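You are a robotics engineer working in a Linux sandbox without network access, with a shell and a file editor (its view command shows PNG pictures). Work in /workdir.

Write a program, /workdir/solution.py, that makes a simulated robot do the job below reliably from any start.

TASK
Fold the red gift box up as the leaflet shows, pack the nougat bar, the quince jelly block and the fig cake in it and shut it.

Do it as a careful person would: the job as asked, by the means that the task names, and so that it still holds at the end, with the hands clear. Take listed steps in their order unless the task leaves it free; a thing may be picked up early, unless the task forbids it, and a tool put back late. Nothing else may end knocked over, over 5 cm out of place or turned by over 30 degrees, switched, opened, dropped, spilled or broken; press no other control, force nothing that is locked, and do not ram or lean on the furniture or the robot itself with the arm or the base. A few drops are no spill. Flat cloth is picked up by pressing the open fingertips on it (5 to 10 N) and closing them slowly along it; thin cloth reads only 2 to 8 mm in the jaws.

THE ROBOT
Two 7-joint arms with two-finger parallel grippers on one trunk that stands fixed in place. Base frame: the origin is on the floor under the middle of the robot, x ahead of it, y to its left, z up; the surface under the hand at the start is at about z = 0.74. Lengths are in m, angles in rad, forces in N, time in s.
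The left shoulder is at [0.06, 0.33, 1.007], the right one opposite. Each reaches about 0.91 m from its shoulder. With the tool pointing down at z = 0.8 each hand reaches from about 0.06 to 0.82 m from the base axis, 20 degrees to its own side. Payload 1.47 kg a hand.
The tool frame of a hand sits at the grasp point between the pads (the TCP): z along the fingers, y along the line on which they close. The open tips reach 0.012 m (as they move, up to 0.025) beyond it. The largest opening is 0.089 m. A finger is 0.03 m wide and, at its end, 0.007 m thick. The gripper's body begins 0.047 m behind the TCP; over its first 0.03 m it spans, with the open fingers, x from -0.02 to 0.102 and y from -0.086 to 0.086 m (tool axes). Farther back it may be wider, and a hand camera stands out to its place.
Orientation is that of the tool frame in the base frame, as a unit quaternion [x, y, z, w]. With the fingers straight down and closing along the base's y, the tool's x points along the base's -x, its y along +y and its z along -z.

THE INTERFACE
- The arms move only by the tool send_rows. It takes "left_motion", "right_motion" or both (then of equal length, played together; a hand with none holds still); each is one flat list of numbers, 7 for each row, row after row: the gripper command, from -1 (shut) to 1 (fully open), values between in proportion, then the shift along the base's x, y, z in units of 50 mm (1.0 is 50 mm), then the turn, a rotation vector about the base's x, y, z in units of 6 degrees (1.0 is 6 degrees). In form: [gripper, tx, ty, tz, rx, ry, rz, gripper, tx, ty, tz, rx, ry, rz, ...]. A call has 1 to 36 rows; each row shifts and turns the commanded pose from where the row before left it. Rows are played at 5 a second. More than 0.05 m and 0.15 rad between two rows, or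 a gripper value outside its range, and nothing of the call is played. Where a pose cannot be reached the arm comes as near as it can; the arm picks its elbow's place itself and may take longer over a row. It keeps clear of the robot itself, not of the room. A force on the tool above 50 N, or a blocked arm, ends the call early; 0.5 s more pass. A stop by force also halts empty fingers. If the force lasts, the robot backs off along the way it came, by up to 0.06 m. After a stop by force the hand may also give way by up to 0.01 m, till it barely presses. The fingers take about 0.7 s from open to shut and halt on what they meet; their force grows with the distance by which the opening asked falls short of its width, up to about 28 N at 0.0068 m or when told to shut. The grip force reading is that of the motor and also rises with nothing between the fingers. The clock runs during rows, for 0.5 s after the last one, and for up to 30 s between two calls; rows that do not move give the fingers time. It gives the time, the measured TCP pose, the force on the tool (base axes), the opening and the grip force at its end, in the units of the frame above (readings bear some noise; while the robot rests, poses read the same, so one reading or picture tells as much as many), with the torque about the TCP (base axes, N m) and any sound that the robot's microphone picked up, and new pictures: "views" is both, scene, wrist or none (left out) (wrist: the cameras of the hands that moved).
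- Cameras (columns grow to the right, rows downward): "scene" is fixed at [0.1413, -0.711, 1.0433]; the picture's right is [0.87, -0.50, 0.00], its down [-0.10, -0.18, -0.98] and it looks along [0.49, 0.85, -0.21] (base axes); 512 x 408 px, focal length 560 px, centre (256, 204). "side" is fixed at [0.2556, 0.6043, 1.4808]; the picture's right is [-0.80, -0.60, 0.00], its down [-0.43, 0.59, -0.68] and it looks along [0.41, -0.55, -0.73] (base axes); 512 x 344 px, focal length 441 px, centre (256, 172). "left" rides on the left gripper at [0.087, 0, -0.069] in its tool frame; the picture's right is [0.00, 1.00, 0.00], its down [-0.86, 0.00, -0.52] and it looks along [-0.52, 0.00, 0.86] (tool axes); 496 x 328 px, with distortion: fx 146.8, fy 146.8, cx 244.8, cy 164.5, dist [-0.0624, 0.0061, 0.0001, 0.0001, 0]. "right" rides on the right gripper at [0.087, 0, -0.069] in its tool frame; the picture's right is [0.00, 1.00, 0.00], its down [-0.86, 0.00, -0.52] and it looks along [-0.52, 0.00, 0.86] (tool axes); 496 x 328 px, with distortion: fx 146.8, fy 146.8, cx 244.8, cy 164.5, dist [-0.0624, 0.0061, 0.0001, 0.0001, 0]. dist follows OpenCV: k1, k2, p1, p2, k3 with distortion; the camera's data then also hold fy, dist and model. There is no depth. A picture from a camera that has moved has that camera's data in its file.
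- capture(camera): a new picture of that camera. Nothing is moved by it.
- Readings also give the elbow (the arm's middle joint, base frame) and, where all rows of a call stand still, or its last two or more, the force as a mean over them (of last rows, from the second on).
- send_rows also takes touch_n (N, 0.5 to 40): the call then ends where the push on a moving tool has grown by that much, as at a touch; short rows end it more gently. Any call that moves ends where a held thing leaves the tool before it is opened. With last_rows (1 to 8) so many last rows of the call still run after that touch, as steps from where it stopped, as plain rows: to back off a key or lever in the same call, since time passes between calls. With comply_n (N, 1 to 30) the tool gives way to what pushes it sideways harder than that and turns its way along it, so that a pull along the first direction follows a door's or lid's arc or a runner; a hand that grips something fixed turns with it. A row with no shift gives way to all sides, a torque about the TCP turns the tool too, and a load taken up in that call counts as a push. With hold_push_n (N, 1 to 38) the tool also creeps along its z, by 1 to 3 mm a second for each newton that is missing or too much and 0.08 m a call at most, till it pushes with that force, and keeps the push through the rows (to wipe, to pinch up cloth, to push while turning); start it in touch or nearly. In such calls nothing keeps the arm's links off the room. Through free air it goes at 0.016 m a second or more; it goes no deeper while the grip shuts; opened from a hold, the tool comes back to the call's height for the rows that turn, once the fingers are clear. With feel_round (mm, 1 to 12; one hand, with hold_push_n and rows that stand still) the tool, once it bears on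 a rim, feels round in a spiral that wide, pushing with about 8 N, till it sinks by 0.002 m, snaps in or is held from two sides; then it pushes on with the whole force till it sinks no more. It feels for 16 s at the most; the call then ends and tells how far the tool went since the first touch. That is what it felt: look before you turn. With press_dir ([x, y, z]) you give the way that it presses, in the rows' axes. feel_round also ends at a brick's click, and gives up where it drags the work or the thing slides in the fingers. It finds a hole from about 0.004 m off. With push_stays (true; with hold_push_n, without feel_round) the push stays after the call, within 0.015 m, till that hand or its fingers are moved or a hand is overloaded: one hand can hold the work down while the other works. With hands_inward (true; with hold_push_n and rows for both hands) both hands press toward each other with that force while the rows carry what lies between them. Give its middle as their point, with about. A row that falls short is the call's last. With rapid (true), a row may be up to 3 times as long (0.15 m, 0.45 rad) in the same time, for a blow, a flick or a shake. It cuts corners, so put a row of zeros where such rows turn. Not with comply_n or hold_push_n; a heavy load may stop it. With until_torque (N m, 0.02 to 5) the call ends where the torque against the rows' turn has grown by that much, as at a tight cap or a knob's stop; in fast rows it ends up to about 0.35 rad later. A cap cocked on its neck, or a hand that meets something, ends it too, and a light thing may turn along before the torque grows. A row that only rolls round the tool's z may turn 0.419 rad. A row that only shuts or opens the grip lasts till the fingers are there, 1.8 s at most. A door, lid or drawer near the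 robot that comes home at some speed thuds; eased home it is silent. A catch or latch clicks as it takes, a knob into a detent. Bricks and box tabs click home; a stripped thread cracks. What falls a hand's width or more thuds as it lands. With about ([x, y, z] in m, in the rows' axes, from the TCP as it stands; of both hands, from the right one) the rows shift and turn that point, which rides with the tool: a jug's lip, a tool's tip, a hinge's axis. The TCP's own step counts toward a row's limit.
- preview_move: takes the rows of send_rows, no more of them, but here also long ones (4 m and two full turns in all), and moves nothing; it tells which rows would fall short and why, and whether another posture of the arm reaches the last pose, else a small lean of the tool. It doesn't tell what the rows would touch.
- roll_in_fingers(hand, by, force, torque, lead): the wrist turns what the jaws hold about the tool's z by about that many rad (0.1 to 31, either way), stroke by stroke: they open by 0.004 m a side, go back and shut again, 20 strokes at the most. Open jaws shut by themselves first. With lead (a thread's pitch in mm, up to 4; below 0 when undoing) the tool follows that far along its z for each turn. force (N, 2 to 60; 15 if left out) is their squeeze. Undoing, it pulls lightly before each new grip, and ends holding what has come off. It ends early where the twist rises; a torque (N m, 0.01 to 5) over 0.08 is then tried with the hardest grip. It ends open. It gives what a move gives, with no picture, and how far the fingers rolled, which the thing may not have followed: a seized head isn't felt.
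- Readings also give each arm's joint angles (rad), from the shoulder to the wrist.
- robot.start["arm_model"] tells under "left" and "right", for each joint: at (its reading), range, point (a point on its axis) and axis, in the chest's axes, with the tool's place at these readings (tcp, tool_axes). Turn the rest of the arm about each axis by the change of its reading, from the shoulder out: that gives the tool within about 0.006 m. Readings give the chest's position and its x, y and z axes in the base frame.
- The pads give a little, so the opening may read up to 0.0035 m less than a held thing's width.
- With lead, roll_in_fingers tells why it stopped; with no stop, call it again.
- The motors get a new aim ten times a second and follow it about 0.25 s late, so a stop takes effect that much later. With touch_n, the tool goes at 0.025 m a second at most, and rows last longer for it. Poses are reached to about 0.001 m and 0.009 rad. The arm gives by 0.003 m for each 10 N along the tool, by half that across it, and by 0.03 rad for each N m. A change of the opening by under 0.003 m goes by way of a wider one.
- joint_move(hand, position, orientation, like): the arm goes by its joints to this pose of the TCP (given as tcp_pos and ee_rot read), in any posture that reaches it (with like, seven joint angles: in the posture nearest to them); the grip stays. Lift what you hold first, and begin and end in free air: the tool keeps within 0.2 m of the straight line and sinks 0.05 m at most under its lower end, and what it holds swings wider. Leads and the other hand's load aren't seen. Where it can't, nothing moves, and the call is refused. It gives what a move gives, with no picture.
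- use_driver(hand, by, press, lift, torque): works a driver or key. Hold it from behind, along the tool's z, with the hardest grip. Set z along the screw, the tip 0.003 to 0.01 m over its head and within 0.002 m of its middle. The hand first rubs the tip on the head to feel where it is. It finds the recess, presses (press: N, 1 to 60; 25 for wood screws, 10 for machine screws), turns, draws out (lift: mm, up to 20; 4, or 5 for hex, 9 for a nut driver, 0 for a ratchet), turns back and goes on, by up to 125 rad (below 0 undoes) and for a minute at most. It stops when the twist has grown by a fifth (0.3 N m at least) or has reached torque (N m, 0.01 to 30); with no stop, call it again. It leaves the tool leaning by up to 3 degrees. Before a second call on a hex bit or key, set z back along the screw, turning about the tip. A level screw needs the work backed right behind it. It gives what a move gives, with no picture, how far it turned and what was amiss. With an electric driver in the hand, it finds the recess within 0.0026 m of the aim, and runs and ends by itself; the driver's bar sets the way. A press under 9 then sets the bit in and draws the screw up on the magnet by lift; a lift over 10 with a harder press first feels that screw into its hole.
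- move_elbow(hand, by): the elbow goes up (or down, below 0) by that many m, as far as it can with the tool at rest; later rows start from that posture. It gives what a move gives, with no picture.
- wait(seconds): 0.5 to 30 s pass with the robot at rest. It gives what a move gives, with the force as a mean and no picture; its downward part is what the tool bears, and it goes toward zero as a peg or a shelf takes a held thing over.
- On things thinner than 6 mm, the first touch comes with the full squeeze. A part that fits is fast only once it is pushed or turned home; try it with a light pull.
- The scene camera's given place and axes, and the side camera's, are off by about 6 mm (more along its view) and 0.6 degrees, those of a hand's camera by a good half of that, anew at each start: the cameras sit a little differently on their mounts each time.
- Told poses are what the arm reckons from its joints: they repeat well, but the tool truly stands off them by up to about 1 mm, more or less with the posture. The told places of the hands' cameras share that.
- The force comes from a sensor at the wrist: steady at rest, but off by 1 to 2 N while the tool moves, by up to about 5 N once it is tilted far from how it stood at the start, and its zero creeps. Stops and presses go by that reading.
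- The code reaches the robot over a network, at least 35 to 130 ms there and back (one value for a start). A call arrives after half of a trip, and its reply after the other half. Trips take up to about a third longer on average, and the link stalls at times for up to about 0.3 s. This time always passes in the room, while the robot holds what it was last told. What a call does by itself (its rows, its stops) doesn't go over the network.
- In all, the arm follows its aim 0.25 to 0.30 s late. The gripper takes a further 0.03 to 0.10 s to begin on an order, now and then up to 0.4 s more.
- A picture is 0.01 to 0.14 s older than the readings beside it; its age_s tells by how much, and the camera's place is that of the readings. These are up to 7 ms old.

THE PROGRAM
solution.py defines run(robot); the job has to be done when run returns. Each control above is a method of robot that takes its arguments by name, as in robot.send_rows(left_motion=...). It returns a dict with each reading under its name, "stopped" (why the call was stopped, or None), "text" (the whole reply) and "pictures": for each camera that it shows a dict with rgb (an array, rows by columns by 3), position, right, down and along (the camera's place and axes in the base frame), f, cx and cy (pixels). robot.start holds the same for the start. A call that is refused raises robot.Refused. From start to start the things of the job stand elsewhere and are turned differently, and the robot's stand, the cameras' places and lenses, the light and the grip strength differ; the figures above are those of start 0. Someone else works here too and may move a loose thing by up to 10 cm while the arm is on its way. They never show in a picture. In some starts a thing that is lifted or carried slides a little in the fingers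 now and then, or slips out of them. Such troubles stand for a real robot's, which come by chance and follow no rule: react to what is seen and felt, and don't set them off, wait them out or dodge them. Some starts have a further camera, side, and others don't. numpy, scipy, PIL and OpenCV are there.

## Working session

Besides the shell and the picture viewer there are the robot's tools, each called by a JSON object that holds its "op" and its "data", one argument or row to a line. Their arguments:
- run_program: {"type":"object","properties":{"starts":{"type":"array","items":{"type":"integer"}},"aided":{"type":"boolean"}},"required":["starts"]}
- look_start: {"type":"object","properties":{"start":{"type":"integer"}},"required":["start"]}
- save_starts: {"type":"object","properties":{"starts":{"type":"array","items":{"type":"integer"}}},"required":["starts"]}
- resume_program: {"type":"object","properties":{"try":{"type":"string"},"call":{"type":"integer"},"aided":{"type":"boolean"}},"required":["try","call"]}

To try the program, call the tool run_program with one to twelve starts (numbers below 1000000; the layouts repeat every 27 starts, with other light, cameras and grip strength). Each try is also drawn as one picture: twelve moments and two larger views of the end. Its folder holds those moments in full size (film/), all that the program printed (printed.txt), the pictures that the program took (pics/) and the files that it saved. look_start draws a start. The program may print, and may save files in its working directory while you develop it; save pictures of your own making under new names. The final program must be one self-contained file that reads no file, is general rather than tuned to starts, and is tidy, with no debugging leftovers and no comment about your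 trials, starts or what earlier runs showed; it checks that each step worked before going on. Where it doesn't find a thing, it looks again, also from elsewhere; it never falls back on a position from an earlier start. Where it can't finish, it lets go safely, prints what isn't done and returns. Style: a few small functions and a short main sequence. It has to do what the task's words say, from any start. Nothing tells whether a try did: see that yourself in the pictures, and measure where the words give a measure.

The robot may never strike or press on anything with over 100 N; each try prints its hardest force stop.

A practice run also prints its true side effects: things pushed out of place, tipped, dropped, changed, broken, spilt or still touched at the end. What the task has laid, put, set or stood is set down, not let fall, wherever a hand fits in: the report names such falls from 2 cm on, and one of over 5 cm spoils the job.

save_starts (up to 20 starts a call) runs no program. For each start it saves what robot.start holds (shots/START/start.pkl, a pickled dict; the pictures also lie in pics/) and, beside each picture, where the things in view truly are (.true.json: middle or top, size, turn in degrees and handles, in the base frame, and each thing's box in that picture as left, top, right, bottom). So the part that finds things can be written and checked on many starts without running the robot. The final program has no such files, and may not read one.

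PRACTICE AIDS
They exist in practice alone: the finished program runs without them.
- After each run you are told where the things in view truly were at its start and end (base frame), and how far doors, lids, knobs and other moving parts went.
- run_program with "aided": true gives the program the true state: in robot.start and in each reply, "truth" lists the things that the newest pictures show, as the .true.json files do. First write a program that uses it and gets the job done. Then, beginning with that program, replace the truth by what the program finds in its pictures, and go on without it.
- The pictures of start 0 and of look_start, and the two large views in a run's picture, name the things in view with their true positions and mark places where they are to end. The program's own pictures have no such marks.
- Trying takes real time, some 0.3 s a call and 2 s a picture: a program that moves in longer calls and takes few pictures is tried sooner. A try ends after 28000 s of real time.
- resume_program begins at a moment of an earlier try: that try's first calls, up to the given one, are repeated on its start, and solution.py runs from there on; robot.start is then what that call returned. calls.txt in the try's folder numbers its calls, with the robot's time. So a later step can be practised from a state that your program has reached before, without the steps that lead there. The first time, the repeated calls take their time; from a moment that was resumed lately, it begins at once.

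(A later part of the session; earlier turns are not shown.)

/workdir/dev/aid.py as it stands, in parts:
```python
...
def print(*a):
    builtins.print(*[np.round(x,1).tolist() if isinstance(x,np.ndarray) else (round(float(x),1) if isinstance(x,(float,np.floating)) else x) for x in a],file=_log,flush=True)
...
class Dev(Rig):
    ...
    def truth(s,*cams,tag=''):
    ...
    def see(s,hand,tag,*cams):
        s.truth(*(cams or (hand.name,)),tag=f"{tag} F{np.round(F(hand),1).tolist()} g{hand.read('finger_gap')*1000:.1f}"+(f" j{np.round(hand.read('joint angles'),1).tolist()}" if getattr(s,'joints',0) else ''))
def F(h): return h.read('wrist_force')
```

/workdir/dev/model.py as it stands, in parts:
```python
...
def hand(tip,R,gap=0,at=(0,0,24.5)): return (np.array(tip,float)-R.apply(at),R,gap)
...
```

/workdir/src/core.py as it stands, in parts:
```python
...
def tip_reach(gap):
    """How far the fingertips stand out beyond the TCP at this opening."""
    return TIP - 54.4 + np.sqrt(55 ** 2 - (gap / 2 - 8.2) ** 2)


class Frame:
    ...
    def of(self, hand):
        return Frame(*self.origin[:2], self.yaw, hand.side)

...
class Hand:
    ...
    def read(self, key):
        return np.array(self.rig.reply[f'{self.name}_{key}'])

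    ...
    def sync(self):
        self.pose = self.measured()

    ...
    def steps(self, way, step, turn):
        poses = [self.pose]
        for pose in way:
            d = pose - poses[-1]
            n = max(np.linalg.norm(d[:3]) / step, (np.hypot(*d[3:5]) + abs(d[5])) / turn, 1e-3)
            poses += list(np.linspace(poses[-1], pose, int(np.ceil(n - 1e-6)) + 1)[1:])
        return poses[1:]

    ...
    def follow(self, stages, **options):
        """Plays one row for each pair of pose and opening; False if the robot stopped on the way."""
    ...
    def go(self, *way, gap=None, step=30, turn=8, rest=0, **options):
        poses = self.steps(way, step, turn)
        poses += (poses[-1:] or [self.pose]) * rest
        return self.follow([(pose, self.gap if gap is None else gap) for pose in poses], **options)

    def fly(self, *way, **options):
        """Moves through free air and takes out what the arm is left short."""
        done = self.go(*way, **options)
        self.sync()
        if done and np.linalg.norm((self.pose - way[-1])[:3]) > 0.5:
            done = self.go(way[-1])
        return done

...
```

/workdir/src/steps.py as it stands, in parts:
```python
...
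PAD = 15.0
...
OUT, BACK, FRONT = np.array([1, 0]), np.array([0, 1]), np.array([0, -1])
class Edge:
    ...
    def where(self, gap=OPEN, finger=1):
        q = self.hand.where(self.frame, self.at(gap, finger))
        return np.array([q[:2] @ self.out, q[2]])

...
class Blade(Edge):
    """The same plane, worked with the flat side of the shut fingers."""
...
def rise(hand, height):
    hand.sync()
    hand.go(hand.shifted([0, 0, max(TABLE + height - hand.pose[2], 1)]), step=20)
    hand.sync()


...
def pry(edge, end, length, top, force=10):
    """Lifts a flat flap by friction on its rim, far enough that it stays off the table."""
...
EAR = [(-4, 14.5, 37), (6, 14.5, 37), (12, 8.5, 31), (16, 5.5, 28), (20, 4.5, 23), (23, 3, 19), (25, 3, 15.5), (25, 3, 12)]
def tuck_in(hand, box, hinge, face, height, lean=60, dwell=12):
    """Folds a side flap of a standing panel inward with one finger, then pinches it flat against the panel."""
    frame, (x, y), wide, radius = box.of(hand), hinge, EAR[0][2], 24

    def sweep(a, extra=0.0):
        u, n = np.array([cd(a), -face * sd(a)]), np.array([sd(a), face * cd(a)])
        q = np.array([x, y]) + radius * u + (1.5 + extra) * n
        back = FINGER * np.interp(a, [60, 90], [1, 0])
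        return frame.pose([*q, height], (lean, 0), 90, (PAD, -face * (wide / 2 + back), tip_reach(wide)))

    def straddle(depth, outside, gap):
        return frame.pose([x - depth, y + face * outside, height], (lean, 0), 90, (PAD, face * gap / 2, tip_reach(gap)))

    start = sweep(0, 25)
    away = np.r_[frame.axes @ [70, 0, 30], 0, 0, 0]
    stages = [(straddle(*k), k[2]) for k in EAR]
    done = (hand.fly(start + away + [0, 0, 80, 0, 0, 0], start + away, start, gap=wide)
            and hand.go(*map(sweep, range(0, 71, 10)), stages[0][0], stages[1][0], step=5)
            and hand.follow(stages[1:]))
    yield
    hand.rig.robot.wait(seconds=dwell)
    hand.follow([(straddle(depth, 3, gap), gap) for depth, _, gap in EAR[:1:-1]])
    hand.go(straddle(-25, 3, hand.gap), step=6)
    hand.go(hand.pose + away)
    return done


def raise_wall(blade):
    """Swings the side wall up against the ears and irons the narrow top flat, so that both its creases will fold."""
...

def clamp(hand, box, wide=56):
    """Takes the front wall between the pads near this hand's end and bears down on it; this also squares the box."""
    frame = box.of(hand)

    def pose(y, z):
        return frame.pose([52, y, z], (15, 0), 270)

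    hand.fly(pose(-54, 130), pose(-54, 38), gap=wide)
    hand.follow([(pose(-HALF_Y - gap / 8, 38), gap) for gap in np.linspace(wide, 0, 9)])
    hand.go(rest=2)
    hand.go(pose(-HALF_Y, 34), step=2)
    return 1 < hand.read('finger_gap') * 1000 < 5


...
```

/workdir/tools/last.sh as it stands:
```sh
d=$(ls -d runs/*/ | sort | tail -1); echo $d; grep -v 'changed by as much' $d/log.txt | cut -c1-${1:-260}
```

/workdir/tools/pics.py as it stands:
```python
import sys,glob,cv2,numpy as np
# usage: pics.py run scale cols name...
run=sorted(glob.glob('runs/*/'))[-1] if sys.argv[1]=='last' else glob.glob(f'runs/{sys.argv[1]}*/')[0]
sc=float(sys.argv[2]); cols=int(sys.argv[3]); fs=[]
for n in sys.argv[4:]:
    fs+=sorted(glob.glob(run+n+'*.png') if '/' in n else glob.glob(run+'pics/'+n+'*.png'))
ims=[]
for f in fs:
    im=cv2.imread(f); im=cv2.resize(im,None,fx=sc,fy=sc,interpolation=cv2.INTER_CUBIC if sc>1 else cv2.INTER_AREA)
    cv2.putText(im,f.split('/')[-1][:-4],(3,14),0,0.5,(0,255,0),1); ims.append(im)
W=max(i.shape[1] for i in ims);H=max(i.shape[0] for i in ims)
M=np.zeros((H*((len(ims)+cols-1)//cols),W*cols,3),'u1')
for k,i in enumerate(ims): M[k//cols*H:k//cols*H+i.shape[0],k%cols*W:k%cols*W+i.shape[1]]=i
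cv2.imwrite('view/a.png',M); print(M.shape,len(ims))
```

```bash
cd /workdir; for r in 024 025 026 027 028 029 030; do echo == $r; cut -c1-170 runs/$r*/log.txt | grep -v "changed by" | tail -22; done | sed 's/box \[[^]]*\] -8[0-9].0 t0 | //; s/back=[0-9?]* //; s/front=[0-9?]* //; s/lid=[0-9?]* //; s/lwing=[-0-9?]* //; s/rfe=.*//'
```

```text
== 024
[2]  lbe=90 lfe=90 lin=123 lout=90 ltop=55 
0 [0.5, -3.6, 1.0] 11.1 2.1 [80.6, -5.7, 21.6]
[4]  lbe=90 lfe=90 lin=121 lout=90 ltop=58 
1 [0.0, -3.3, 1.6] 11.1 1.3 [80.8, -5.5, 18.6]
[6]  lbe=90 lfe=90 lin=120 lout=90 ltop=59 
2 [-0.2, -2.3, 0.5] 10.8 0.7 [80.6, -5.6, 15.3]
[8]  lbe=90 lfe=90 lin=120 lout=90 ltop=60 
3 [0.7, -2.6, 1.2] 10.8 1.1 [80.8, -5.6, 12.8]
[10]  lbe=90 lfe=90 lin=120 lout=90 ltop=60 
4 [0.5, -1.9, 0.5] 10.8 0.1 [80.3, -5.6, 9.4]
[12]  lbe=90 lfe=90 lin=120 lout=90 ltop=60 
7 [0.7, -3.5, -0.3] 9.6 5.1 [79.9, -6.0, 8.1]
[14]  lbe=90 lfe=90 lin=120 lout=90 ltop=60 
0 [-0.4, -2.7, 3.4] 9.6 4.7 [79.9, -6.0, 8.1]
[16]  lbe=90 lfe=90 lin=119 lout=90 ltop=60 
1 [-0.8, -2.7, 5.3] 9.6 5.2 [79.7, -5.4, 6.3]
[18]  lbe=90 lfe=90 lin=119 lout=90 ltop=61 
2 [0.0, -3.0, 5.5] 9.6 5.7 [79.9, -5.3, 4.9]
[20]  lbe=90 lfe=90 lin=118 lout=90 ltop=62 
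open [-0.1, -1.0, -0.1] 23.7 0.1 [79.6, -5.6, 4.0]
[22]  lbe=90 lfe=90 lin=117 lout=90 ltop=55 
[25]  lbe=90? lfe=90? lin=70 lout=90? ltop=34 
== 025
   [20]  lin=48 lout=48 ltop=12 box=(489, 76, 741, -86, 0)
(92, 81, 30, 33) [-0.3, 0.5, 0.5] 32.4 0.0
   [22]  lin=86 lout=43 ltop=13
(70, 78, 30, 33) [-2.1, 4.1, 6.6] 32.7 0.5
   [24]  lbe=98 lin=104 lout=55 box=(490, 76, 741, -86, 0)
(62, 71, 30, 33) [-0.8, 1.4, 5.4] 34.8 1.1
   [26]  lbe=94 lin=91 lout=76 ltop=9
(57.5, 62, 30, 33) [0.5, 0.5, 5.2] 36.0 1.5
   [28]  lin=104 lout=82 ltop=10
(54, 52, 20, 34) [-0.5, -1.8, 12.0] 37.5 2.1
   [30]  lbe=103 lin=111 lout=87
(53, 39, 12, 34) [1.1, -0.8, 6.2] 37.5 2.2
   [32]  lbe=90 lfe=90 lin=136 lout=90 ltop=11
near [0.2, -5.8, 8.8] 30.0 13.3
   [34]  lin=126 ltop=42
home [3.2, -10.2, 4.6] 30.0 13.2
   [36]  lin=124 ltop=47 box=(490, 77, 741, -85, 0)
pinched [1.5, -7.3, 5.9] 30.0 13.4
   [38]  lin=122 ltop=52 box=(489, 77, 741, -85, 0)
  STOP 39 stopped in row 1 (left hand): the held thing left the tool; the commanded pose is now the measured o [0.5, -1.4, 0.3] [-0.6, -3.8, 30.2]
  STOP 41 stopped in row 3 (left hand): the held thing left the tool; the commanded pose is now the measured o [3.4, -13.8, 18.8] [0.4, -1.4, 29.1]
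   [45]  lbe=80 lfe=89 lin=72 lout=70 ltop=28 box=(489, 79, 741, -85, 0)
== 026
(78, 77) [0.3, 1.2, 0.9]
   [28]  lbe=98 lfe=96 lin=23 lout=92 ltop=4
(72, 73) [-0.8, 2.2, 5.0]
   [31]  lbe=120 lfe=109 lin=31 lout=95 ltop=10
(67, 69) [-2.2, 1.3, 7.6]
   [34]  lbe=132 lfe=120 lin=38 lout=97 ltop=19
(66, 61) [-3.4, -1.0, 10.6]
   [37]  lbe=119 lfe=112 lin=28 lout=96 ltop=62
   [40]  lbe=94 lfe=95 lin=23
(62, 76, 30, 60) [0.8, -0.1, 0.8] 60.3 0.2
   [45]  lbe=97 lfe=96 lin=27 lout=92 ltop=40
(38, 66, 30, 60) [0.2, 0.2, 1.1] 60.3 0.8
   [47]  lbe=101 lfe=99 lin=37 lout=93 ltop=54
(50, 34, 12, 38) [-0.1, -2.1, 0.4] 38.1 0.9
   [49]  lbe=89 lfe=94 lin=49 lout=90 ltop=90
(65, 24, 4, 20.5) [0.4, -1.6, 1.2] 21.3 2.5
   [51]  lfe=89 lin=74 lout=89
(75, 23, 0, 10) [1.0, -3.3, 3.8] 14.7 14.1
   [53]  lin=101 ltop=73
pinched [-0.7, -0.3, 5.2] 9.6 16.7
   [55]  lin=110 lout=90 ltop=70
   [60]  lin=109
== 027
   [2]  lin=109 lout=90 ltop=70 rbe=-1 
67 [0.6, -0.2, 1.7] [79.2, -3.5, 68.0]
   [7]  lbe=89 lfe=89
64 [-1.1, 1.0, 7.6] [79.1, -3.9, 67.7]
   [10]  
61 [-3.4, 2.7, 14.9] [77.8, -4.0, 67.6]
   [13]  lbe=91 lfe=91 lin=110 lout=91 ltop=68
58 [-6.9, 3.6, 22.6] [77.8, -3.9, 67.5]
   [16]  
t: 309.9
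left_tcp_pos: [0.4773, 0.1582, 0.832]
left_ee_rot: [-0.04, 0.999, 0.0, 0.001]
left_wrist_fo ['stopped', 'text', 't', 'left_tcp_pos', 'left_ee_rot', 'left_wrist_force', 'left_ft_torque', 'left_finger_gap', 'left_grasp_force', 'left_joint angles', 'l
   [22]  lbe=86 lfe=89 lin=65 lout=53 ltop=48 tuck=14 box=(485, 79, 741, -85, 0)
== 028
   [2]  back=74.0 front=72.4 lbe=89.0 lfe=89.0 lin=73.6 lout=88.9 ltop=90.4 lwing=-1.3 rbe=-0.7 
66 [-0.6, -3.4, 9.7] 22.8 7.4 [63.4, 17.6]
   [4]  lin=74.1 ltop=90.1
69 [1.5, -7.6, 8.2] 22.5 6.5 [63.5, 17.6]
   [6]  lin=74.6 lout=88.8 ltop=89.8
71 [3.2, -10.6, 6.2] 22.5 6.3 [63.7, 17.6]
   [8]  lin=75.1 ltop=89.4
  STOP 9 stopped in row 2 (left hand): the held thing left the tool; the commanded pose is now the measured o [1.8, -1.3, 0.3] [-0.5, -0.3, 29.3]
73 [1.7, -11.0, 5.6] 21.6 5.2 [65.9, 18.0]
   [11]  lbe=88.9 lin=84.9 lout=88.9 ltop=82.6 
75 [2.5, -11.8, 4.9] 21.9 6.0 [67.2, 17.8]
   [13]  lin=89.7 ltop=79.4
77 [2.5, -11.7, 4.7] 21.9 5.6 [69.5, 18.0]
   [15]  lbe=89.0 lin=96.0 lout=89.1 ltop=75.4
79 [2.6, -11.7, 4.4] 21.9 5.8 [71.1, 18.0]
   [17]  lbe=89.1 lfe=89.1 lin=100.6 lout=89.2 ltop=72.8
back [1.0, -1.7, 0.4] 20.1 0.6 [69.8, 14.5]
   [19]  lin=101.6 lout=89.3 ltop=72.2
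   [22]  lid=5.7 lin=102.8 ltop=71.5 rtop=1.0
== 029
66 [-0.9, -2.9, 9.8] 22.8 7.5 [63.3, 17.6]
   [4]  lbe=89.4 lfe=89.1 lin=74.8 lout=89.0 ltop=89.4
  STOP 5 stopped in row 9 (left hand): the held thing left the tool; the commanded pose is now the measured o [1.3, -1.0, -0.1] [-0.5, -0.3, 29.3]
79 [1.7, -12.9, 4.8] 21.9 6.3 [70.1, 17.6]
   [7]  back=73.9 lbe=89.0 lin=97.6 lout=89.1 ltop=74.5
81 [1.6, -11.8, 5.0] 21.9 5.7 [73.1, 17.7]
   [9]  lbe=89.2 lfe=89.2 lin=105.6 lout=89.4 ltop=70.3 
82 [0.8, -10.3, 5.2] 21.6 4.9 [75.0, 17.6]
   [11]  lbe=89.3 lfe=89.3 lin=108.4 lout=89.6 ltop=69.8
83 [1.1, -10.5, 5.4] 21.6 5.5 [75.5, 17.5]
   [13]  lin=109.0 lout=89.7 ltop=69.7
84 [1.3, -10.8, 4.1] 21.9 5.0 [77.1, 17.2]
   [15]  lin=107.0 lout=89.6 ltop=73.2 rout=0.1 box=(488, 82, 741, -85, 0)
85 [1.5, -10.9, 3.9] 21.9 5.5 [77.1, 17.1]
   [17]  lbe=89.2 lin=106.3 ltop=73.9
86 [2.7, -13.1, 1.9] 21.9 6.6 [77.5, 17.1]
   [19]  lfe=89.2 lin=105.9 ltop=74.4
88 [2.9, -14.6, 1.6] 22.5 7.2 [78.2, 17.0]
   [21]  lin=105.5 ltop=74.7 box=(487, 83, 741, -85, 0)
back [-0.1, -0.4, 0.0] 20.1 0.1 [69.8, 14.0]
   [23]  lfe=89.3 lin=103.0 lout=89.5 ltop=76.1
   [26]  lid=5.7 rtop=0.9 tuck=14.2
== 030
   [2]  back=73.9 front=72.4 lid=5.7 lin=103.0 ltop=76.1 lwing=-1.3 rbe=-0.7 
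  NOTE 5 ['heard: click']
66 [-0.1, -0.3, 3.4] [78.7, -4.7, 66.7] ['stopped', 'text', 't', 'chest position', 'chest axes', 'heard', 'truth', 'pictures']
   [7]  lbe=89.2 lfe=89.2 lin=98.1 lout=89.4 ltop=81.2 rout=0.2
64 [-2.5, -0.8, 7.0] [78.2, -4.7, 66.5] ['stopped', 'text', 't', 'chest position', 'chest axes', 'truth', 'pictures']
   [10]  lbe=89.4 lfe=89.3 lin=97.8 lout=89.8 ltop=81.5 box=(488, 83, 741, -85, 0)
62 [-3.1, -0.8, 10.0] [77.4, -5.0, 66.0] ['stopped', 'text', 't', 'chest position', 'chest axes', 'truth', 'pictures']
   [13]  lbe=90.0 lfe=90.0 lin=94.0 lout=90.4 ltop=85.3
59 [-5.6, 0.3, 16.5] [76.9, -4.9, 65.5] ['stopped', 'text', 't', 'chest position', 'chest axes', 'truth', 'pictures']
   [16]  lbe=91.3 lfe=91.3 lin=90.6 lout=90.7 ltop=88.7
   [22]  lbe=89.1 lfe=89.1 lid=5.8 lin=90.7 lout=89.3 ltop=88.6 box=(485, 80, 741, -85, 0)
```

```bash
cd /workdir; ls runs/037*/pics | grep png | tr '\n' ' '; cd runs/037*/pics; f=$(ls *_right.png | tail -14 | head -9 | sed 's/_right.png//' | tr '\n' ' '); cd /workdir; echo $f; python tools/pics.py last 1 3 $f
```

```text
205_side.png 206_scene.png 207_side.png 211_scene.png 212_side.png 223_scene.png 224_side.png 229_right.png 235_right.png 236_scene.png 240_right.png 246_right.png 247_scene.png 260_right.png 263_right.png 265_right.png 267_right.png 269_right.png 271_right.png 274_right.png 276_right.png 278_right.png 279_scene.png 284_right.png 286_right.png 288_right.png 292_right.png 295_right.png 298_right.png 300_right.png 301_scene.png 302_side.png 306_scene.png 307_side.png 308_left.png 309_right.png 267 269 271 274 276 278 284 286 288
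(984, 1488, 3) 9
```

View /workdir/view/a.png

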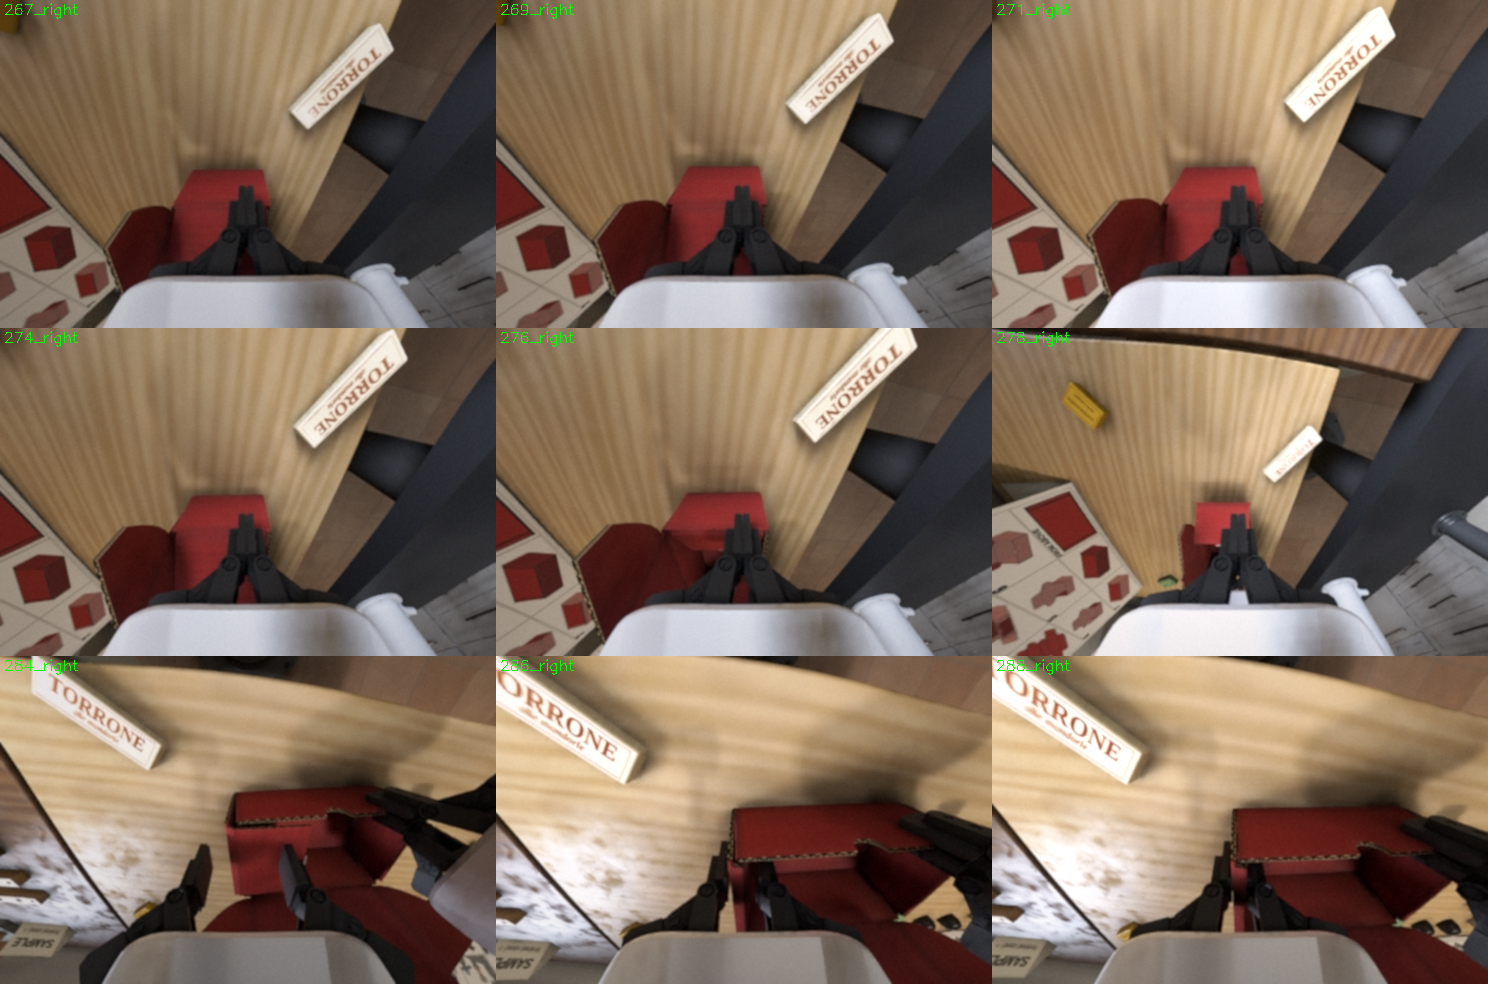

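```bash
cd /workdir
python - <<'E'
s=open('src/steps.py').read()
a=s.index("def clamp"); 
new='''DOWN = dict(press_dir=[0, 0, -1])


def clamp(hand, box, wide=56):
    """Takes the front wall between the pads and bears down on it; this also squares the box."""
    frame = box.of(hand)

    def pose(y, z):
        return frame.pose([26, y, z], (33, -3), 270)

    hand.fly(pose(-54, 130), pose(-54, 42), gap=wide)
    hand.follow([(pose(-48.5 - gap / 10, 42), gap) for gap in np.linspace(wide, 0, 9)])
    hand.go(rest=2)
    hand.go(rest=4, hold_push_n=16, push_stays=True, **DOWN)
    return 1 < hand.read('finger_gap') * 1000 < 5


def unclamp(hand):
    hand.sync()
    hand.go(gap=30, rest=3)
    rise(hand, 170)


ROLL = [(150, 80, 60), (62, 76, 60), (38, 66, 60)]
CLINCH = [(39, 58, 56), (40, 52, 53), (42, 46, 49), (44.5, 41, 45), (47, 37, 41.5), (50, 34, 38), (53, 31, 34.5),
          (56, 28.5, 31), (59, 26.5, 27.5), (62, 25, 24), (65, 24, 20.5), (68, 24, 17.5), (71, 24, 14.5), (73, 24, 11.5)]


def roll_wall(hand, box):
    """Rolls the inner half of the side wall over the ears; the pads guide its tab while the palm presses it home."""
    frame = box.of(hand)

    def inner(x, z, gap):
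        return frame.pose([x, 3, z], (0, -30), 0, (PAD, gap / 2, tip_reach(gap)))

    hand.fly(inner(170, 150, 60), inner(*ROLL[0]), gap=60)
    hand.go(*[inner(*k) for k in ROLL[1:]], step=5)
    yield 'level'
    hand.follow([(inner(*k), k[2]) for k in CLINCH])
    yield 'down'
    hand.go(inner(73.5, 10, 11.5), step=3)
    yield 'deep'
    hand.go(inner(75.5, 10, 8), gap=8, rest=1)
    yield 'pinched'
    for force in 8, 16, 24:
        hand.go(rest=5, hold_push_n=force, push_stays=True, **DOWN)
        yield f'pressed {hand.where(frame, (PAD, 4, tip_reach(8))).round(1)}'
    hand.go(inner(70, 12, 20), gap=20, rest=1)
    hand.go(inner(70, 100, 20), step=15)
'''
open('src/steps.py','w').write(s[:a]+new)
E
cat > solution.py <<'E'
import sys; sys.path.insert(0,'/workdir/dev')
from aid import *
from steps import *
def side(r,w,box):
    for face in(1,-1):
        for _ in tuck_in(w,box,(80,face*46.5),face,40): r.see(w,'pinch')
        box=r.truth(w.name,'scene')
    rise(w,150)
    b=Blade(w,box,OUT,-15)
    print(pry(b,215,66,52)); r.truth(w.name)
    for tag in raise_wall(b): r.see(w,tag)
    box=r.truth(w.name,'scene')
    for tag in roll_wall(w,box): r.see(w,tag,w.name,'scene')
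    return r.truth(w.name,'scene','side')
def run(robot):
    r=Dev(robot); w=r.left; h=w.other; r.joints=0
    w.pose[5]=450; w.sync(); h.pose[5]=186; h.sync()
    box=r.truth('scene','side')
    w.go(box.of(w).pose([170,40,260],(10,0),270)); rise(h,150)
    for k in range(2):
        w.go(box.of(w).pose([200,-30,200],(20,0),90))
        h.go(box.of(h).pose([140,-60,200],(10,0),0),box.of(h).pose([140,-60,200],(10,0),270))
        print(clamp(h,box),F(h),h.read('finger_gap')*1000,h.where(box.of(h))); box=r.truth('scene','side'); print(h.where(box.of(h)))
        box=side(r,w,box); print(F(h),h.where(box.of(h)))
        unclamp(h); box=r.truth('scene','side',w.name)
        h.go(box.of(h).pose([170,-60,200],(10,0),270))
        w,h=h,w
E
```

```text
(no output)
```

{"op": "resume_program", "data": {
  "try": "034_start9",
  "call": 83,
  "aided": true
}}

```text
start 9: the program ran to its end; ended at 492 s after 199 calls; force stops 1, the hardest at 53 N; side effects: none; picture: runs/038_start9/film.png
truly, at the start (base frame, m): red gift box middle [0.486, 0.082, 0.741], turned -84.0 degrees; nougat bar middle [0.393, -0.123, 0.748], turned 56.0 degrees; red gift box inside top [0.49, 0.082, 0.743], turned -84.0 degrees; quince jelly block middle [0.729, -0.168, 0.748], turned -45.0 degrees; fig cake middle [0.667, 0.328, 0.748], turned -143.0 degrees; cross head middle [0.525, 0.445, 0.753], turned 135.0 degrees; red gift box left inner wall middle [0.466, 0.265, 0.741], turned to -0.0 degrees (shut 90.0, open 0.0); red gift box left wall top middle [0.469, 0.231, 0.741], turned to -0.0 degrees (shut 90.0, open 0.0); red gift box left back ear middle [0.551, 0.19, 0.741], turned to 0.0 degrees (shut 90.0, open 0.0); red gift box left outer wall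 middle [0.473, 0.196, 0.741], turned to -0.0 degrees (shut 90.0, open 0.0); red gift box left lid wing middle [0.628, 0.193, 0.741], turned to 0.0 degrees (shut 90.0, open 0.0); cross head middle [0.605, 0.51, 0.753], turned 110.0 degrees; bell cover middle [0.695, 0.44, 0.752], turned 90.0 degrees; finial nut middle [0.5, 0.53, 0.756], turned 90.0 degrees; red gift box right front ear middle [0.421, -0.026, 0.741], turned to -0.0 degrees (shut 90.0, open 0.0); red gift box left front ear middle [0.399, 0.173, 0.741], turned to -0.0 degrees (shut 90.0, open 0.0)
truly, at the end (base frame, m): red gift box middle [0.498, 0.089, 0.741], turned -83.0 degrees; nougat bar middle [0.393, -0.123, 0.748], turned 56.0 degrees; red gift box inside top [0.502, 0.09, 0.743], turned -83.0 degrees; quince jelly block middle [0.729, -0.168, 0.748], turned -45.0 degrees; fig cake middle [0.667, 0.328, 0.748], turned -143.0 degrees; red gift box right lid wing middle [0.584, 0.005, 0.845], turned to -0.0 degrees (shut 90.0, open 0.0); red gift box right front ear middle [0.479, 0.008, 0.773], turned to 95.1 degrees (shut 90.0, open 0.0); red gift box right back ear middle [0.555, -0.001, 0.774], turned to 35.2 degrees (shut 90.0, open 0.0); red gift box lid middle [0.572, 0.099, 0.846], turned to 7.5 degrees (shut 90.0, open 0.0); red gift box right outer wall middle [0.513, -0.024, 0.747], turned to 10.3 degrees (shut 90.0, open 0.0); red gift box right inner wall middle [0.52, -0.077, 0.781], turned to 49.6 degrees (shut 90.0, open 0.0); red gift box right wall top middle [0.517, -0.058, 0.753], turned to 0.2 degrees (shut 90.0, open 0.0); red gift box front wall middle [0.449, 0.083, 0.773], turned to 84.8 degrees (shut 90.0, open 0.0); red gift box tuck flap middle [0.578, 0.099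, 0.917], turned to 15.8 degrees (shut 90.0, open 0.0); red gift box back wall middle [0.554, 0.096, 0.772], turned to 71.9 degrees (shut 90.0, open 0.0); red gift box left front ear middle [0.459, 0.163, 0.773], turned to 94.8 degrees (shut 90.0, open 0.0)
truly, parts that move: red gift box left inner wall turns from 90 (shut) to 0 (open) degrees: -0 at the start, -0 to 48.4 on the way, 19.8 at the end; red gift box left wall top turns from 90 (shut) to 0 (open) degrees: -0 at the start, -1.3 to 13.9 on the way, -1.1 at the end; red gift box left back ear turns from 90 (shut) to 0 (open) degrees: 0 at the start, -6.8 to 26.3 on the way, 12.6 at the end; red gift box left outer wall turns from 90 (shut) to 0 (open) degrees: -0 at the start, -2.4 to 0.7 on the way, 0.5 at the end; red gift box left lid wing turns from 90 (shut) to 0 (open) degrees: 0 at the start, 0 to 0 on the way, -0 at the end; red gift box right front ear turns from 90 (shut) to 0 (open) degrees: -0 at the start, -0 to 160.9 on the way, 95.1 at the end; red gift box left front ear turns from 90 (shut) to 0 (open) degrees: -0 at the start, -0 to 166 on the way, 94.8 at the end; red gift box right wall top turns from 90 (shut) to 0 (open) degrees: 1.5 at the start, 0.2 to 13.9 on the way, 0.2 at the end
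```

```bash
cd /workdir; sh tools/last.sh; tail -1 runs/038*/calls.txt
```

```text
runs/038_start9/
   [2]  back=86 front=81 lid=9 rbe=-7 rfe=1 rtop=2 tuck=17 box=(487, 82, 741, -84, 0)
True [-3.4, -2.5, 16.7] 3.3 [24.3, -46.8, 41.9]
   [14]  back=84 front=88 lfe=1 rtop=1 box=(489, 81, 741, -85, 0)
[24.0, -48.3, 41.9]
   [19] pinch F[2.9, 19.2, 1.7] g14.1 back=98 front=91 lbe=23 lid=6 ltop=1 rout=2 box=(492, 71, 744, -87, 3)
   [24]  back=86 front=88 lbe=12 lid=8 lin=1 rout=0 box=(488, 80, 742, -84, 0)
   [29] pinch F[1.4, -0.2, -0.6] g11.7 front=87 lfe=166 box=(490, 81, 742, -85, 0)
   [34]  lfe=99 box=(491, 81, 742, -85, 0)
True
   [46]  back=85 lin=21 ltop=0 tuck=16 box=(491, 79, 742, -85, 0)
   [49] raised F[-0.1, -0.4, -0.2] g0.0 back=73 lbe=13 ltop=1 box=(492, 80, 742, -85, 0)
   [51] released F[0.3, -0.4, -0.4] g0.0 lin=20 ltop=-1
   [53] up F[0.2, -0.6, -0.1] g0.0 
   [55] (78, 77) F[0.0, -0.4, -0.3] g0.0 
   [57] (72, 73) F[-0.1, -0.6, -0.3] g0.0 
   [59] (67, 69) F[-0.1, -0.3, 0.0] g0.0 
   [61] (66, 61) F[0.1, -0.6, 0.0] g0.0 
   [64]  
   [70] level F[0.3, -0.1, -0.2] g60.0 front=86 box=(492, 81, 742, -85, 0)
   [73] down F[0.2, 0.0, 0.2] g11.1 
   [76] deep F[0.1, 0.0, 0.2] g11.1 lfe=98
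   [79] pinched F[0.0, -0.2, 0.2] g7.2 lfe=97
   [82] pressed [74.1  2.   6. ] F[-1.8, 1.3, 8.9] g7.2 front=87 lfe=96
   [85] pressed [74.   1.9  5.5] F[-2.1, 2.3, 16.0] g7.2 
   [88] pressed [73.5  1.7  5. ] F[-3.5, 5.1, 23.7] g7.2 
   [93]  front=86 lfe=95
[0.0, -2.2, 15.7] [23.8, -48.6, 39.9]
   [98]  front=85 box=(492, 81, 741, -85, 0)
True [-3.3, 2.5, 14.8] 3.3 [26.5, -48.0, 41.9]
   [109]  front=88 box=(492, 81, 742, -84, 0)
[27.3, -47.6, 41.9]
   [114] pinch F[7.6, -15.4, -0.2] g36.9 back=80 front=90 rbe=38 box=(494, 97, 742, -77, 0)
  STOP 116 stopped in row 5 (right hand): the held thing left the tool; the commanded pose is now the measured  [-2.1, 5.5, 17.1] [1.1, -1.0, 0.5]
   [120]  back=86 front=87 lout=1 rbe=34 box=(496, 87, 742, -83, 0)
   [125] pinch F[-1.2, -1.3, -1.1] g11.7 rfe=161 box=(497, 87, 742, -83, 0)
   [130]  front=86 rfe=96 box=(497, 86, 742, -83, 0)
True
   [142]  rin=20 rtop=0 box=(497, 87, 742, -83, 0)
   [145] raised F[-1.3, -0.8, 0.7] g0.0 back=53 rbe=69 rin=56 rout=60 rtop=12 box=(496, 86, 741, -83, 0)
  STOP 146 stopped in row 13 (right hand): the force on the tool passed its limit at 53 N (the readings are fro [0.9, 1.2, 1.8] [-0.7, -1.6, 2.1]
   [147] released F[-0.7, -1.6, 2.1] g0.0 back=66 rbe=35 rin=63 rout=0 rtop=3 box=(499, 91, 742, -82, 0)
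   [149] up F[-0.1, 0.1, 0.0] g0.0 rin=50 rout=12 rtop=0 box=(498, 89, 741, -83, 0)
   [151] (78, 77) F[0.5, 0.4, -0.4] g0.0 back=67
   [153] (72, 73) F[0.2, 0.0, -0.5] g0.0 box=(498, 89, 742, -83, 0)
   [155] (67, 69) F[0.7, 0.5, -0.5] g0.0 
   [157] (66, 61) F[0.3, 0.0, -0.4] g0.0 back=68 box=(498, 89, 741, -83, 0)
   [160]  back=70 lout=0
   [166] level F[0.2, 0.0, -0.2] g60.0 back=72 box=(498, 89, 742, -83, 0)
   [169] down F[0.1, -0.1, 0.0] g11.1 
   [172] deep F[0.2, 0.4, -0.4] g11.1 
   [175] pinched F[0.3, 0.2, -0.2] g8.1 
   [178] pressed [74.1  3.3  6.4] F[-0.4, -1.5, 7.6] g8.1 front=87 box=(498, 90, 742, -82, 0)
   [181] pressed [73.4  3.4  5.8] F[-3.7, -4.9, 16.8] g8.1 
   [184] pressed [72.8  3.4  5.3] F[-4.2, -6.9, 26.2] g8.1 
   [189]  front=86 rfe=95 rout=10 box=(498, 89, 742, -83, 0)
[-0.1, -0.4, 0.0] [23.3, -48.5, 35.4]
   [194]  front=85 box=(498, 89, 741, -83, 0)
282 492.0 s send_rows
```

```bash
cd /workdir
python - <<'E'
s=open('src/steps.py').read()
s=s.replace("frame, (x, y), wide, radius = box.of(hand), hinge, EAR[0][2], 24","frame, (x, y), wide = box.of(hand), hinge, EAR[0][2]")
s=s.replace("q = np.array([x, y]) + radius * u + (1.5 + extra) * n","q = np.array([x, y]) + np.interp(a, [0, 45, 70], [34, 33, 24]) * u + (1.5 + extra) * n")
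s=s.replace("""            and hand.go(*map(sweep, range(0, 71, 10)), stages[0][0], stages[1][0], step=5)
            and hand.follow(stages[1:]))
    yield
""","""            )
    for part in (0, 10, 20), (30, 40), (50, 60, 70):
        hand.go(*map(sweep, part), step=5)
        yield part
    hand.go(stages[0][0], stages[1][0], step=5)
    yield 'in'
    hand.follow(stages[1:])
    yield 'pinch'
""")
open('src/steps.py','w').write(s)
s=open('solution.py').read()
s=s.replace("for _ in tuck_in(w,box,(80,face*46.5),face,40): r.see(w,'pinch')","for tag in tuck_in(w,box,(80,face*46.5),face,35): r.see(w,tag,w.name,'scene')")
open('solution.py','w').write(s)
E
```

```text
(no output)
```

{"op": "resume_program", "data": {
  "try": "034_start9",
  "call": 83,
  "aided": true
}}

```text
start 9: the program ran to its end; ended at 506 s after 246 calls; force stops 0; side effects: none; picture: runs/039_start9/film.png
truly, at the start (base frame, m): red gift box middle [0.486, 0.082, 0.741], turned -84.0 degrees; nougat bar middle [0.393, -0.123, 0.748], turned 56.0 degrees; red gift box inside top [0.49, 0.082, 0.743], turned -84.0 degrees; quince jelly block middle [0.729, -0.168, 0.748], turned -45.0 degrees; fig cake middle [0.667, 0.328, 0.748], turned -143.0 degrees; cross head middle [0.525, 0.445, 0.753], turned 135.0 degrees; red gift box left inner wall middle [0.466, 0.265, 0.741], turned to -0.0 degrees (shut 90.0, open 0.0); red gift box left wall top middle [0.469, 0.231, 0.741], turned to -0.0 degrees (shut 90.0, open 0.0); red gift box left back ear middle [0.551, 0.19, 0.741], turned to 0.0 degrees (shut 90.0, open 0.0); red gift box left outer wall middle [0.473, 0.196, 0.741], turned to -0.0 degrees (shut 90.0, open 0.0); red gift box left lid wing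 middle [0.628, 0.193, 0.741], turned to 0.0 degrees (shut 90.0, open 0.0); cross head middle [0.605, 0.51, 0.753], turned 110.0 degrees; bell cover middle [0.695, 0.44, 0.752], turned 90.0 degrees; finial nut middle [0.5, 0.53, 0.756], turned 90.0 degrees; red gift box right front ear middle [0.421, -0.026, 0.741], turned to -0.0 degrees (shut 90.0, open 0.0); red gift box left front ear middle [0.399, 0.173, 0.741], turned to -0.0 degrees (shut 90.0, open 0.0)
truly, at the end (base frame, m): red gift box middle [0.493, 0.08, 0.741], turned -84.0 degrees; nougat bar middle [0.393, -0.123, 0.748], turned 56.0 degrees; red gift box inside top [0.497, 0.08, 0.743], turned -84.0 degrees; quince jelly block middle [0.729, -0.168, 0.748], turned -45.0 degrees; fig cake middle [0.667, 0.328, 0.748], turned -143.0 degrees; red gift box right wall top middle [0.502, 0.0, 0.805], turned to 80.9 degrees (shut 90.0, open 0.0); red gift box right lid wing middle [0.558, -0.009, 0.848], turned to 0.0 degrees (shut 90.0, open 0.0); red gift box right inner wall middle [0.502, 0.004, 0.775], turned to 98.3 degrees (shut 90.0, open 0.0); red gift box right outer wall middle [0.503, -0.003, 0.773], turned to 89.6 degrees (shut 90.0, open 0.0); red gift box right back ear middle [0.532, 0.003, 0.774], turned to 89.6 degrees (shut 90.0, open 0.0); red gift box right front ear middle [0.475, -0.003, 0.772], turned to 89.4 degrees (shut 90.0, open 0.0); red gift box lid middle [0.547, 0.086, 0.849], turned to 7.3 degrees (shut 90.0, open 0.0); red gift box tuck flap middle [0.539, 0.085, 0.92], turned to 16.7 degrees (shut 90.0, open 0.0); red gift box back wall middle [0.543, 0.085, 0.773], turned to 82.9 degrees (shut 90.0, open 0.0); red gift box front wall middle [0.446, 0.074, 0.773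], turned to 87.6 degrees (shut 90.0, open 0.0); red gift box left lid wing middle [0.536, 0.18, 0.848], turned to -0.0 degrees (shut 90.0, open 0.0)
truly, parts that move: red gift box left inner wall turns from 90 (shut) to 0 (open) degrees: -0 at the start, -0 to 48.2 on the way, 22.6 at the end; red gift box left wall top turns from 90 (shut) to 0 (open) degrees: -0 at the start, -1.5 to 13.7 on the way, -1.3 at the end; red gift box left back ear turns from 90 (shut) to 0 (open) degrees: 0 at the start, -6.8 to 61.6 on the way, 28.5 at the end; red gift box left outer wall turns from 90 (shut) to 0 (open) degrees: -0 at the start, -0.1 to 12.3 on the way, 7.5 at the end; red gift box left lid wing turns from 90 (shut) to 0 (open) degrees: 0 at the start, 0 to 0 on the way, -0 at the end; red gift box right front ear turns from 90 (shut) to 0 (open) degrees: -0 at the start, -0 to 164.3 on the way, 89.4 at the end; red gift box left front ear turns from 90 (shut) to 0 (open) degrees: -0 at the start, -0 to 161.3 on the way, 94.6 at the end; red gift box right wall top turns from 90 (shut) to 0 (open) degrees: 1.5 at the start, -0 to 80.9 on the way, 80.9 at the end
```

```bash
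cd /workdir; sh tools/last.sh; tail -1 runs/039*/calls.txt
```

```text
runs/039_start9/
   [2]  back=86 front=81 lid=9 rbe=-7 rfe=1 rtop=2 tuck=17 box=(487, 82, 741, -84, 0)
True [-3.4, -2.5, 16.7] 3.3 [24.3, -46.8, 41.9]
   [14]  back=84 front=88 lfe=1 rtop=1 box=(489, 81, 741, -85, 0)
[24.0, -48.3, 41.9]
   [19] (0, 10, 20) F[1.4, 1.2, -0.4] g36.9 back=97 lbe=14 box=(489, 81, 742, -85, 1)
   [22] (30, 40) F[1.4, 3.2, -0.3] g37.2 back=99 front=89 lbe=17 box=(489, 81, 743, -85, 1)
   [25] (50, 60, 70) F[-2.4, 7.9, -0.7] g39.3 back=95 front=90 lbe=29 rout=1 box=(494, 77, 744, -87, 3)
   [28] in F[-0.2, 12.0, -0.1] g41.1 back=87 front=89 lbe=40 lout=3 box=(497, 73, 744, -89, 3)
   [31] pinch F[2.5, 16.4, -0.4] g31.2 back=79 front=91 lbe=38 lout=1 box=(498, 64, 743, -92, 2)
   [36]  back=86 front=87 lbe=31 lid=8 lout=0 box=(491, 75, 742, -85, 0)
   [41] (0, 10, 20) F[-1.3, 0.0, 0.3] g36.9 lfe=23 box=(492, 76, 742, -85, 0)
   [44] (30, 40) F[-1.3, 0.7, -0.5] g36.9 lfe=41
   [47] (50, 60, 70) F[0.4, 1.4, -0.4] g37.2 lfe=73
   [50] in F[0.5, 1.0, -0.1] g37.2 lfe=109
   [53] pinch F[1.2, 0.7, -0.8] g12.3 front=86 lfe=161
   [58]  lfe=97 box=(492, 77, 742, -85, 0)
True
   [70]  lin=20 box=(493, 76, 742, -85, 0)
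   [73] raised F[0.0, -0.4, -0.1] g0.0 back=66 lbe=30 lfe=96 lout=12 ltop=-2 box=(493, 77, 742, -85, 0)
   [75] released F[0.1, -0.3, -0.2] g0.0 lin=23 lout=11
   [77] up F[-0.2, -0.3, -0.3] g0.0 
   [79] (78, 77) F[0.2, -0.5, 0.1] g0.0 
   [81] (72, 73) F[0.1, -0.3, -0.2] g0.0 
   [83] (67, 69) F[0.2, -0.4, -0.3] g0.0 
   [85] (66, 61) F[0.0, -0.7, 0.0] g0.0 
   [88]  
   [94] level F[0.3, -0.1, 0.4] g60.0 box=(493, 78, 742, -85, 0)
   [97] down F[0.2, -0.4, 0.5] g11.1 
   [100] deep F[0.2, -0.2, 0.3] g11.1 
   [103] pinched F[0.1, -0.1, 0.1] g7.2 
   [106] pressed [74.4  2.6  6.4] F[-1.0, 2.0, 8.7] g7.2 ltop=-1
   [109] pressed [74.   2.5  5.9] F[-1.1, 3.2, 14.7] g7.2 front=87
   [112] pressed [73.6  2.6  5.2] F[-3.3, 7.4, 25.3] g7.2 
   [117]  front=86 lfe=95
[-0.6, -2.5, 17.2] [21.1, -49.0, 36.6]
   [122]  back=67 front=84 rout=0 box=(492, 78, 741, -85, 0)
True [-2.9, 1.8, 14.6] 3.3 [26.0, -48.4, 41.2]
   [133]  back=68 front=88 box=(492, 79, 742, -84, 0)
[25.8, -48.0, 41.2]
   [138] (0, 10, 20) F[1.7, -0.5, 0.1] g36.9 back=91 lbe=28 lout=3 rbe=20 box=(493, 78, 742, -84, 1)
   [141] (30, 40) F[1.7, -1.0, -0.2] g36.9 rbe=40
   [144] (50, 60, 70) F[0.7, -0.9, 0.3] g36.9 back=86 front=87 lbe=29 lout=6 rbe=75 box=(493, 78, 741, -84, 0)
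   [147] in F[0.2, -0.8, 0.1] g37.2 rbe=108
   [150] pinch F[1.9, -1.7, -0.7] g10.8 back=90 front=88 lbe=28 lout=4 rbe=162 box=(493, 79, 742, -84, 0)
   [155]  back=84 front=87 lid=7 lout=7 rbe=96 box=(493, 78, 742, -85, 0)
   [160] (0, 10, 20) F[-1.3, -0.4, -0.6] g36.9 rfe=21 box=(494, 78, 742, -84, 0)
   [163] (30, 40) F[-1.1, -0.6, 0.5] g36.9 rfe=39
   [166] (50, 60, 70) F[0.7, -1.6, -0.1] g36.9 rfe=72
   [169] in F[0.5, -1.0, -0.5] g36.9 rfe=109
   [172] pinch F[1.2, -0.3, -0.1] g12.0 back=83 rfe=164
   [177]  rfe=97
True
   [189]  rin=21 rtop=0 box=(495, 81, 742, -84, 0)
   [192] raised F[-0.1, -0.4, 0.5] g0.0 rin=45 rout=75 rtop=11 box=(495, 80, 741, -84, 0)
   [194] released F[0.0, 0.4, -0.1] g0.0 rin=24 rout=34 rtop=1 box=(495, 80, 742, -84, 0)
   [196] up F[-0.2, -1.0, 0.5] g0.0 rout=85 rtop=2 box=(495, 80, 741, -84, 0)
   [198] (78, 77) F[0.9, -2.2, 1.3] g0.0 rin=25 rout=91 rtop=4 box=(495, 80, 742, -84, 0)
   [200] (72, 73) F[-0.5, -3.9, 5.2] g0.0 front=86 lout=8 rbe=98 rfe=108 rin=39 rtop=19 box=(495, 80, 741, -84, 0)
   [202] (67, 69) F[0.8, -2.6, 4.1] g0.0 front=87 rbe=97 rin=40 rtop=44
   [204] (66, 61) F[-1.4, -1.7, 8.9] g0.0 rin=25 rtop=80
   [207]  rfe=97 rin=24 box=(495, 80, 742, -84, 0)
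   [213] level F[0.3, -0.7, 0.5] g60.0 front=86 rbe=96 rin=33 rtop=61 box=(496, 79, 741, -84, 0)
   [216] down F[0.0, -2.0, 6.7] g15.3 rbe=91 rfe=92 rin=99 rout=90 rtop=73
   [219] deep F[-0.2, -1.9, 5.8] g12.9 rbe=89 rfe=89 rin=106 rtop=70
   [222] pinched F[0.7, -2.2, 5.1] g9.6 rin=110
   [225] pressed [76.8  3.8 12.2] F[-1.3, -3.1, 8.2] g9.6 rin=109 rtop=71
   [228] pressed [76.7  3.8 11.7] F[-2.6, -5.2, 15.7] g9.6 rbe=90 rin=107 rtop=73
   [231] pressed [76.3  3.6 10.6] F[-3.4, -7.1, 22.6] g9.6 rin=104 rtop=76 box=(496, 80, 741, -84, 0)
  HEARD 232 click
  NOTE 232 ['heard: click']
   [236]  front=88 rin=98 rtop=81 box=(496, 80, 742, -84, 1)
[1.1, 1.0, 15.5] [25.2, -49.1, 36.4]
   [241]  box=(493, 80, 741, -84, 0)
329 506.0 s send_rows
```

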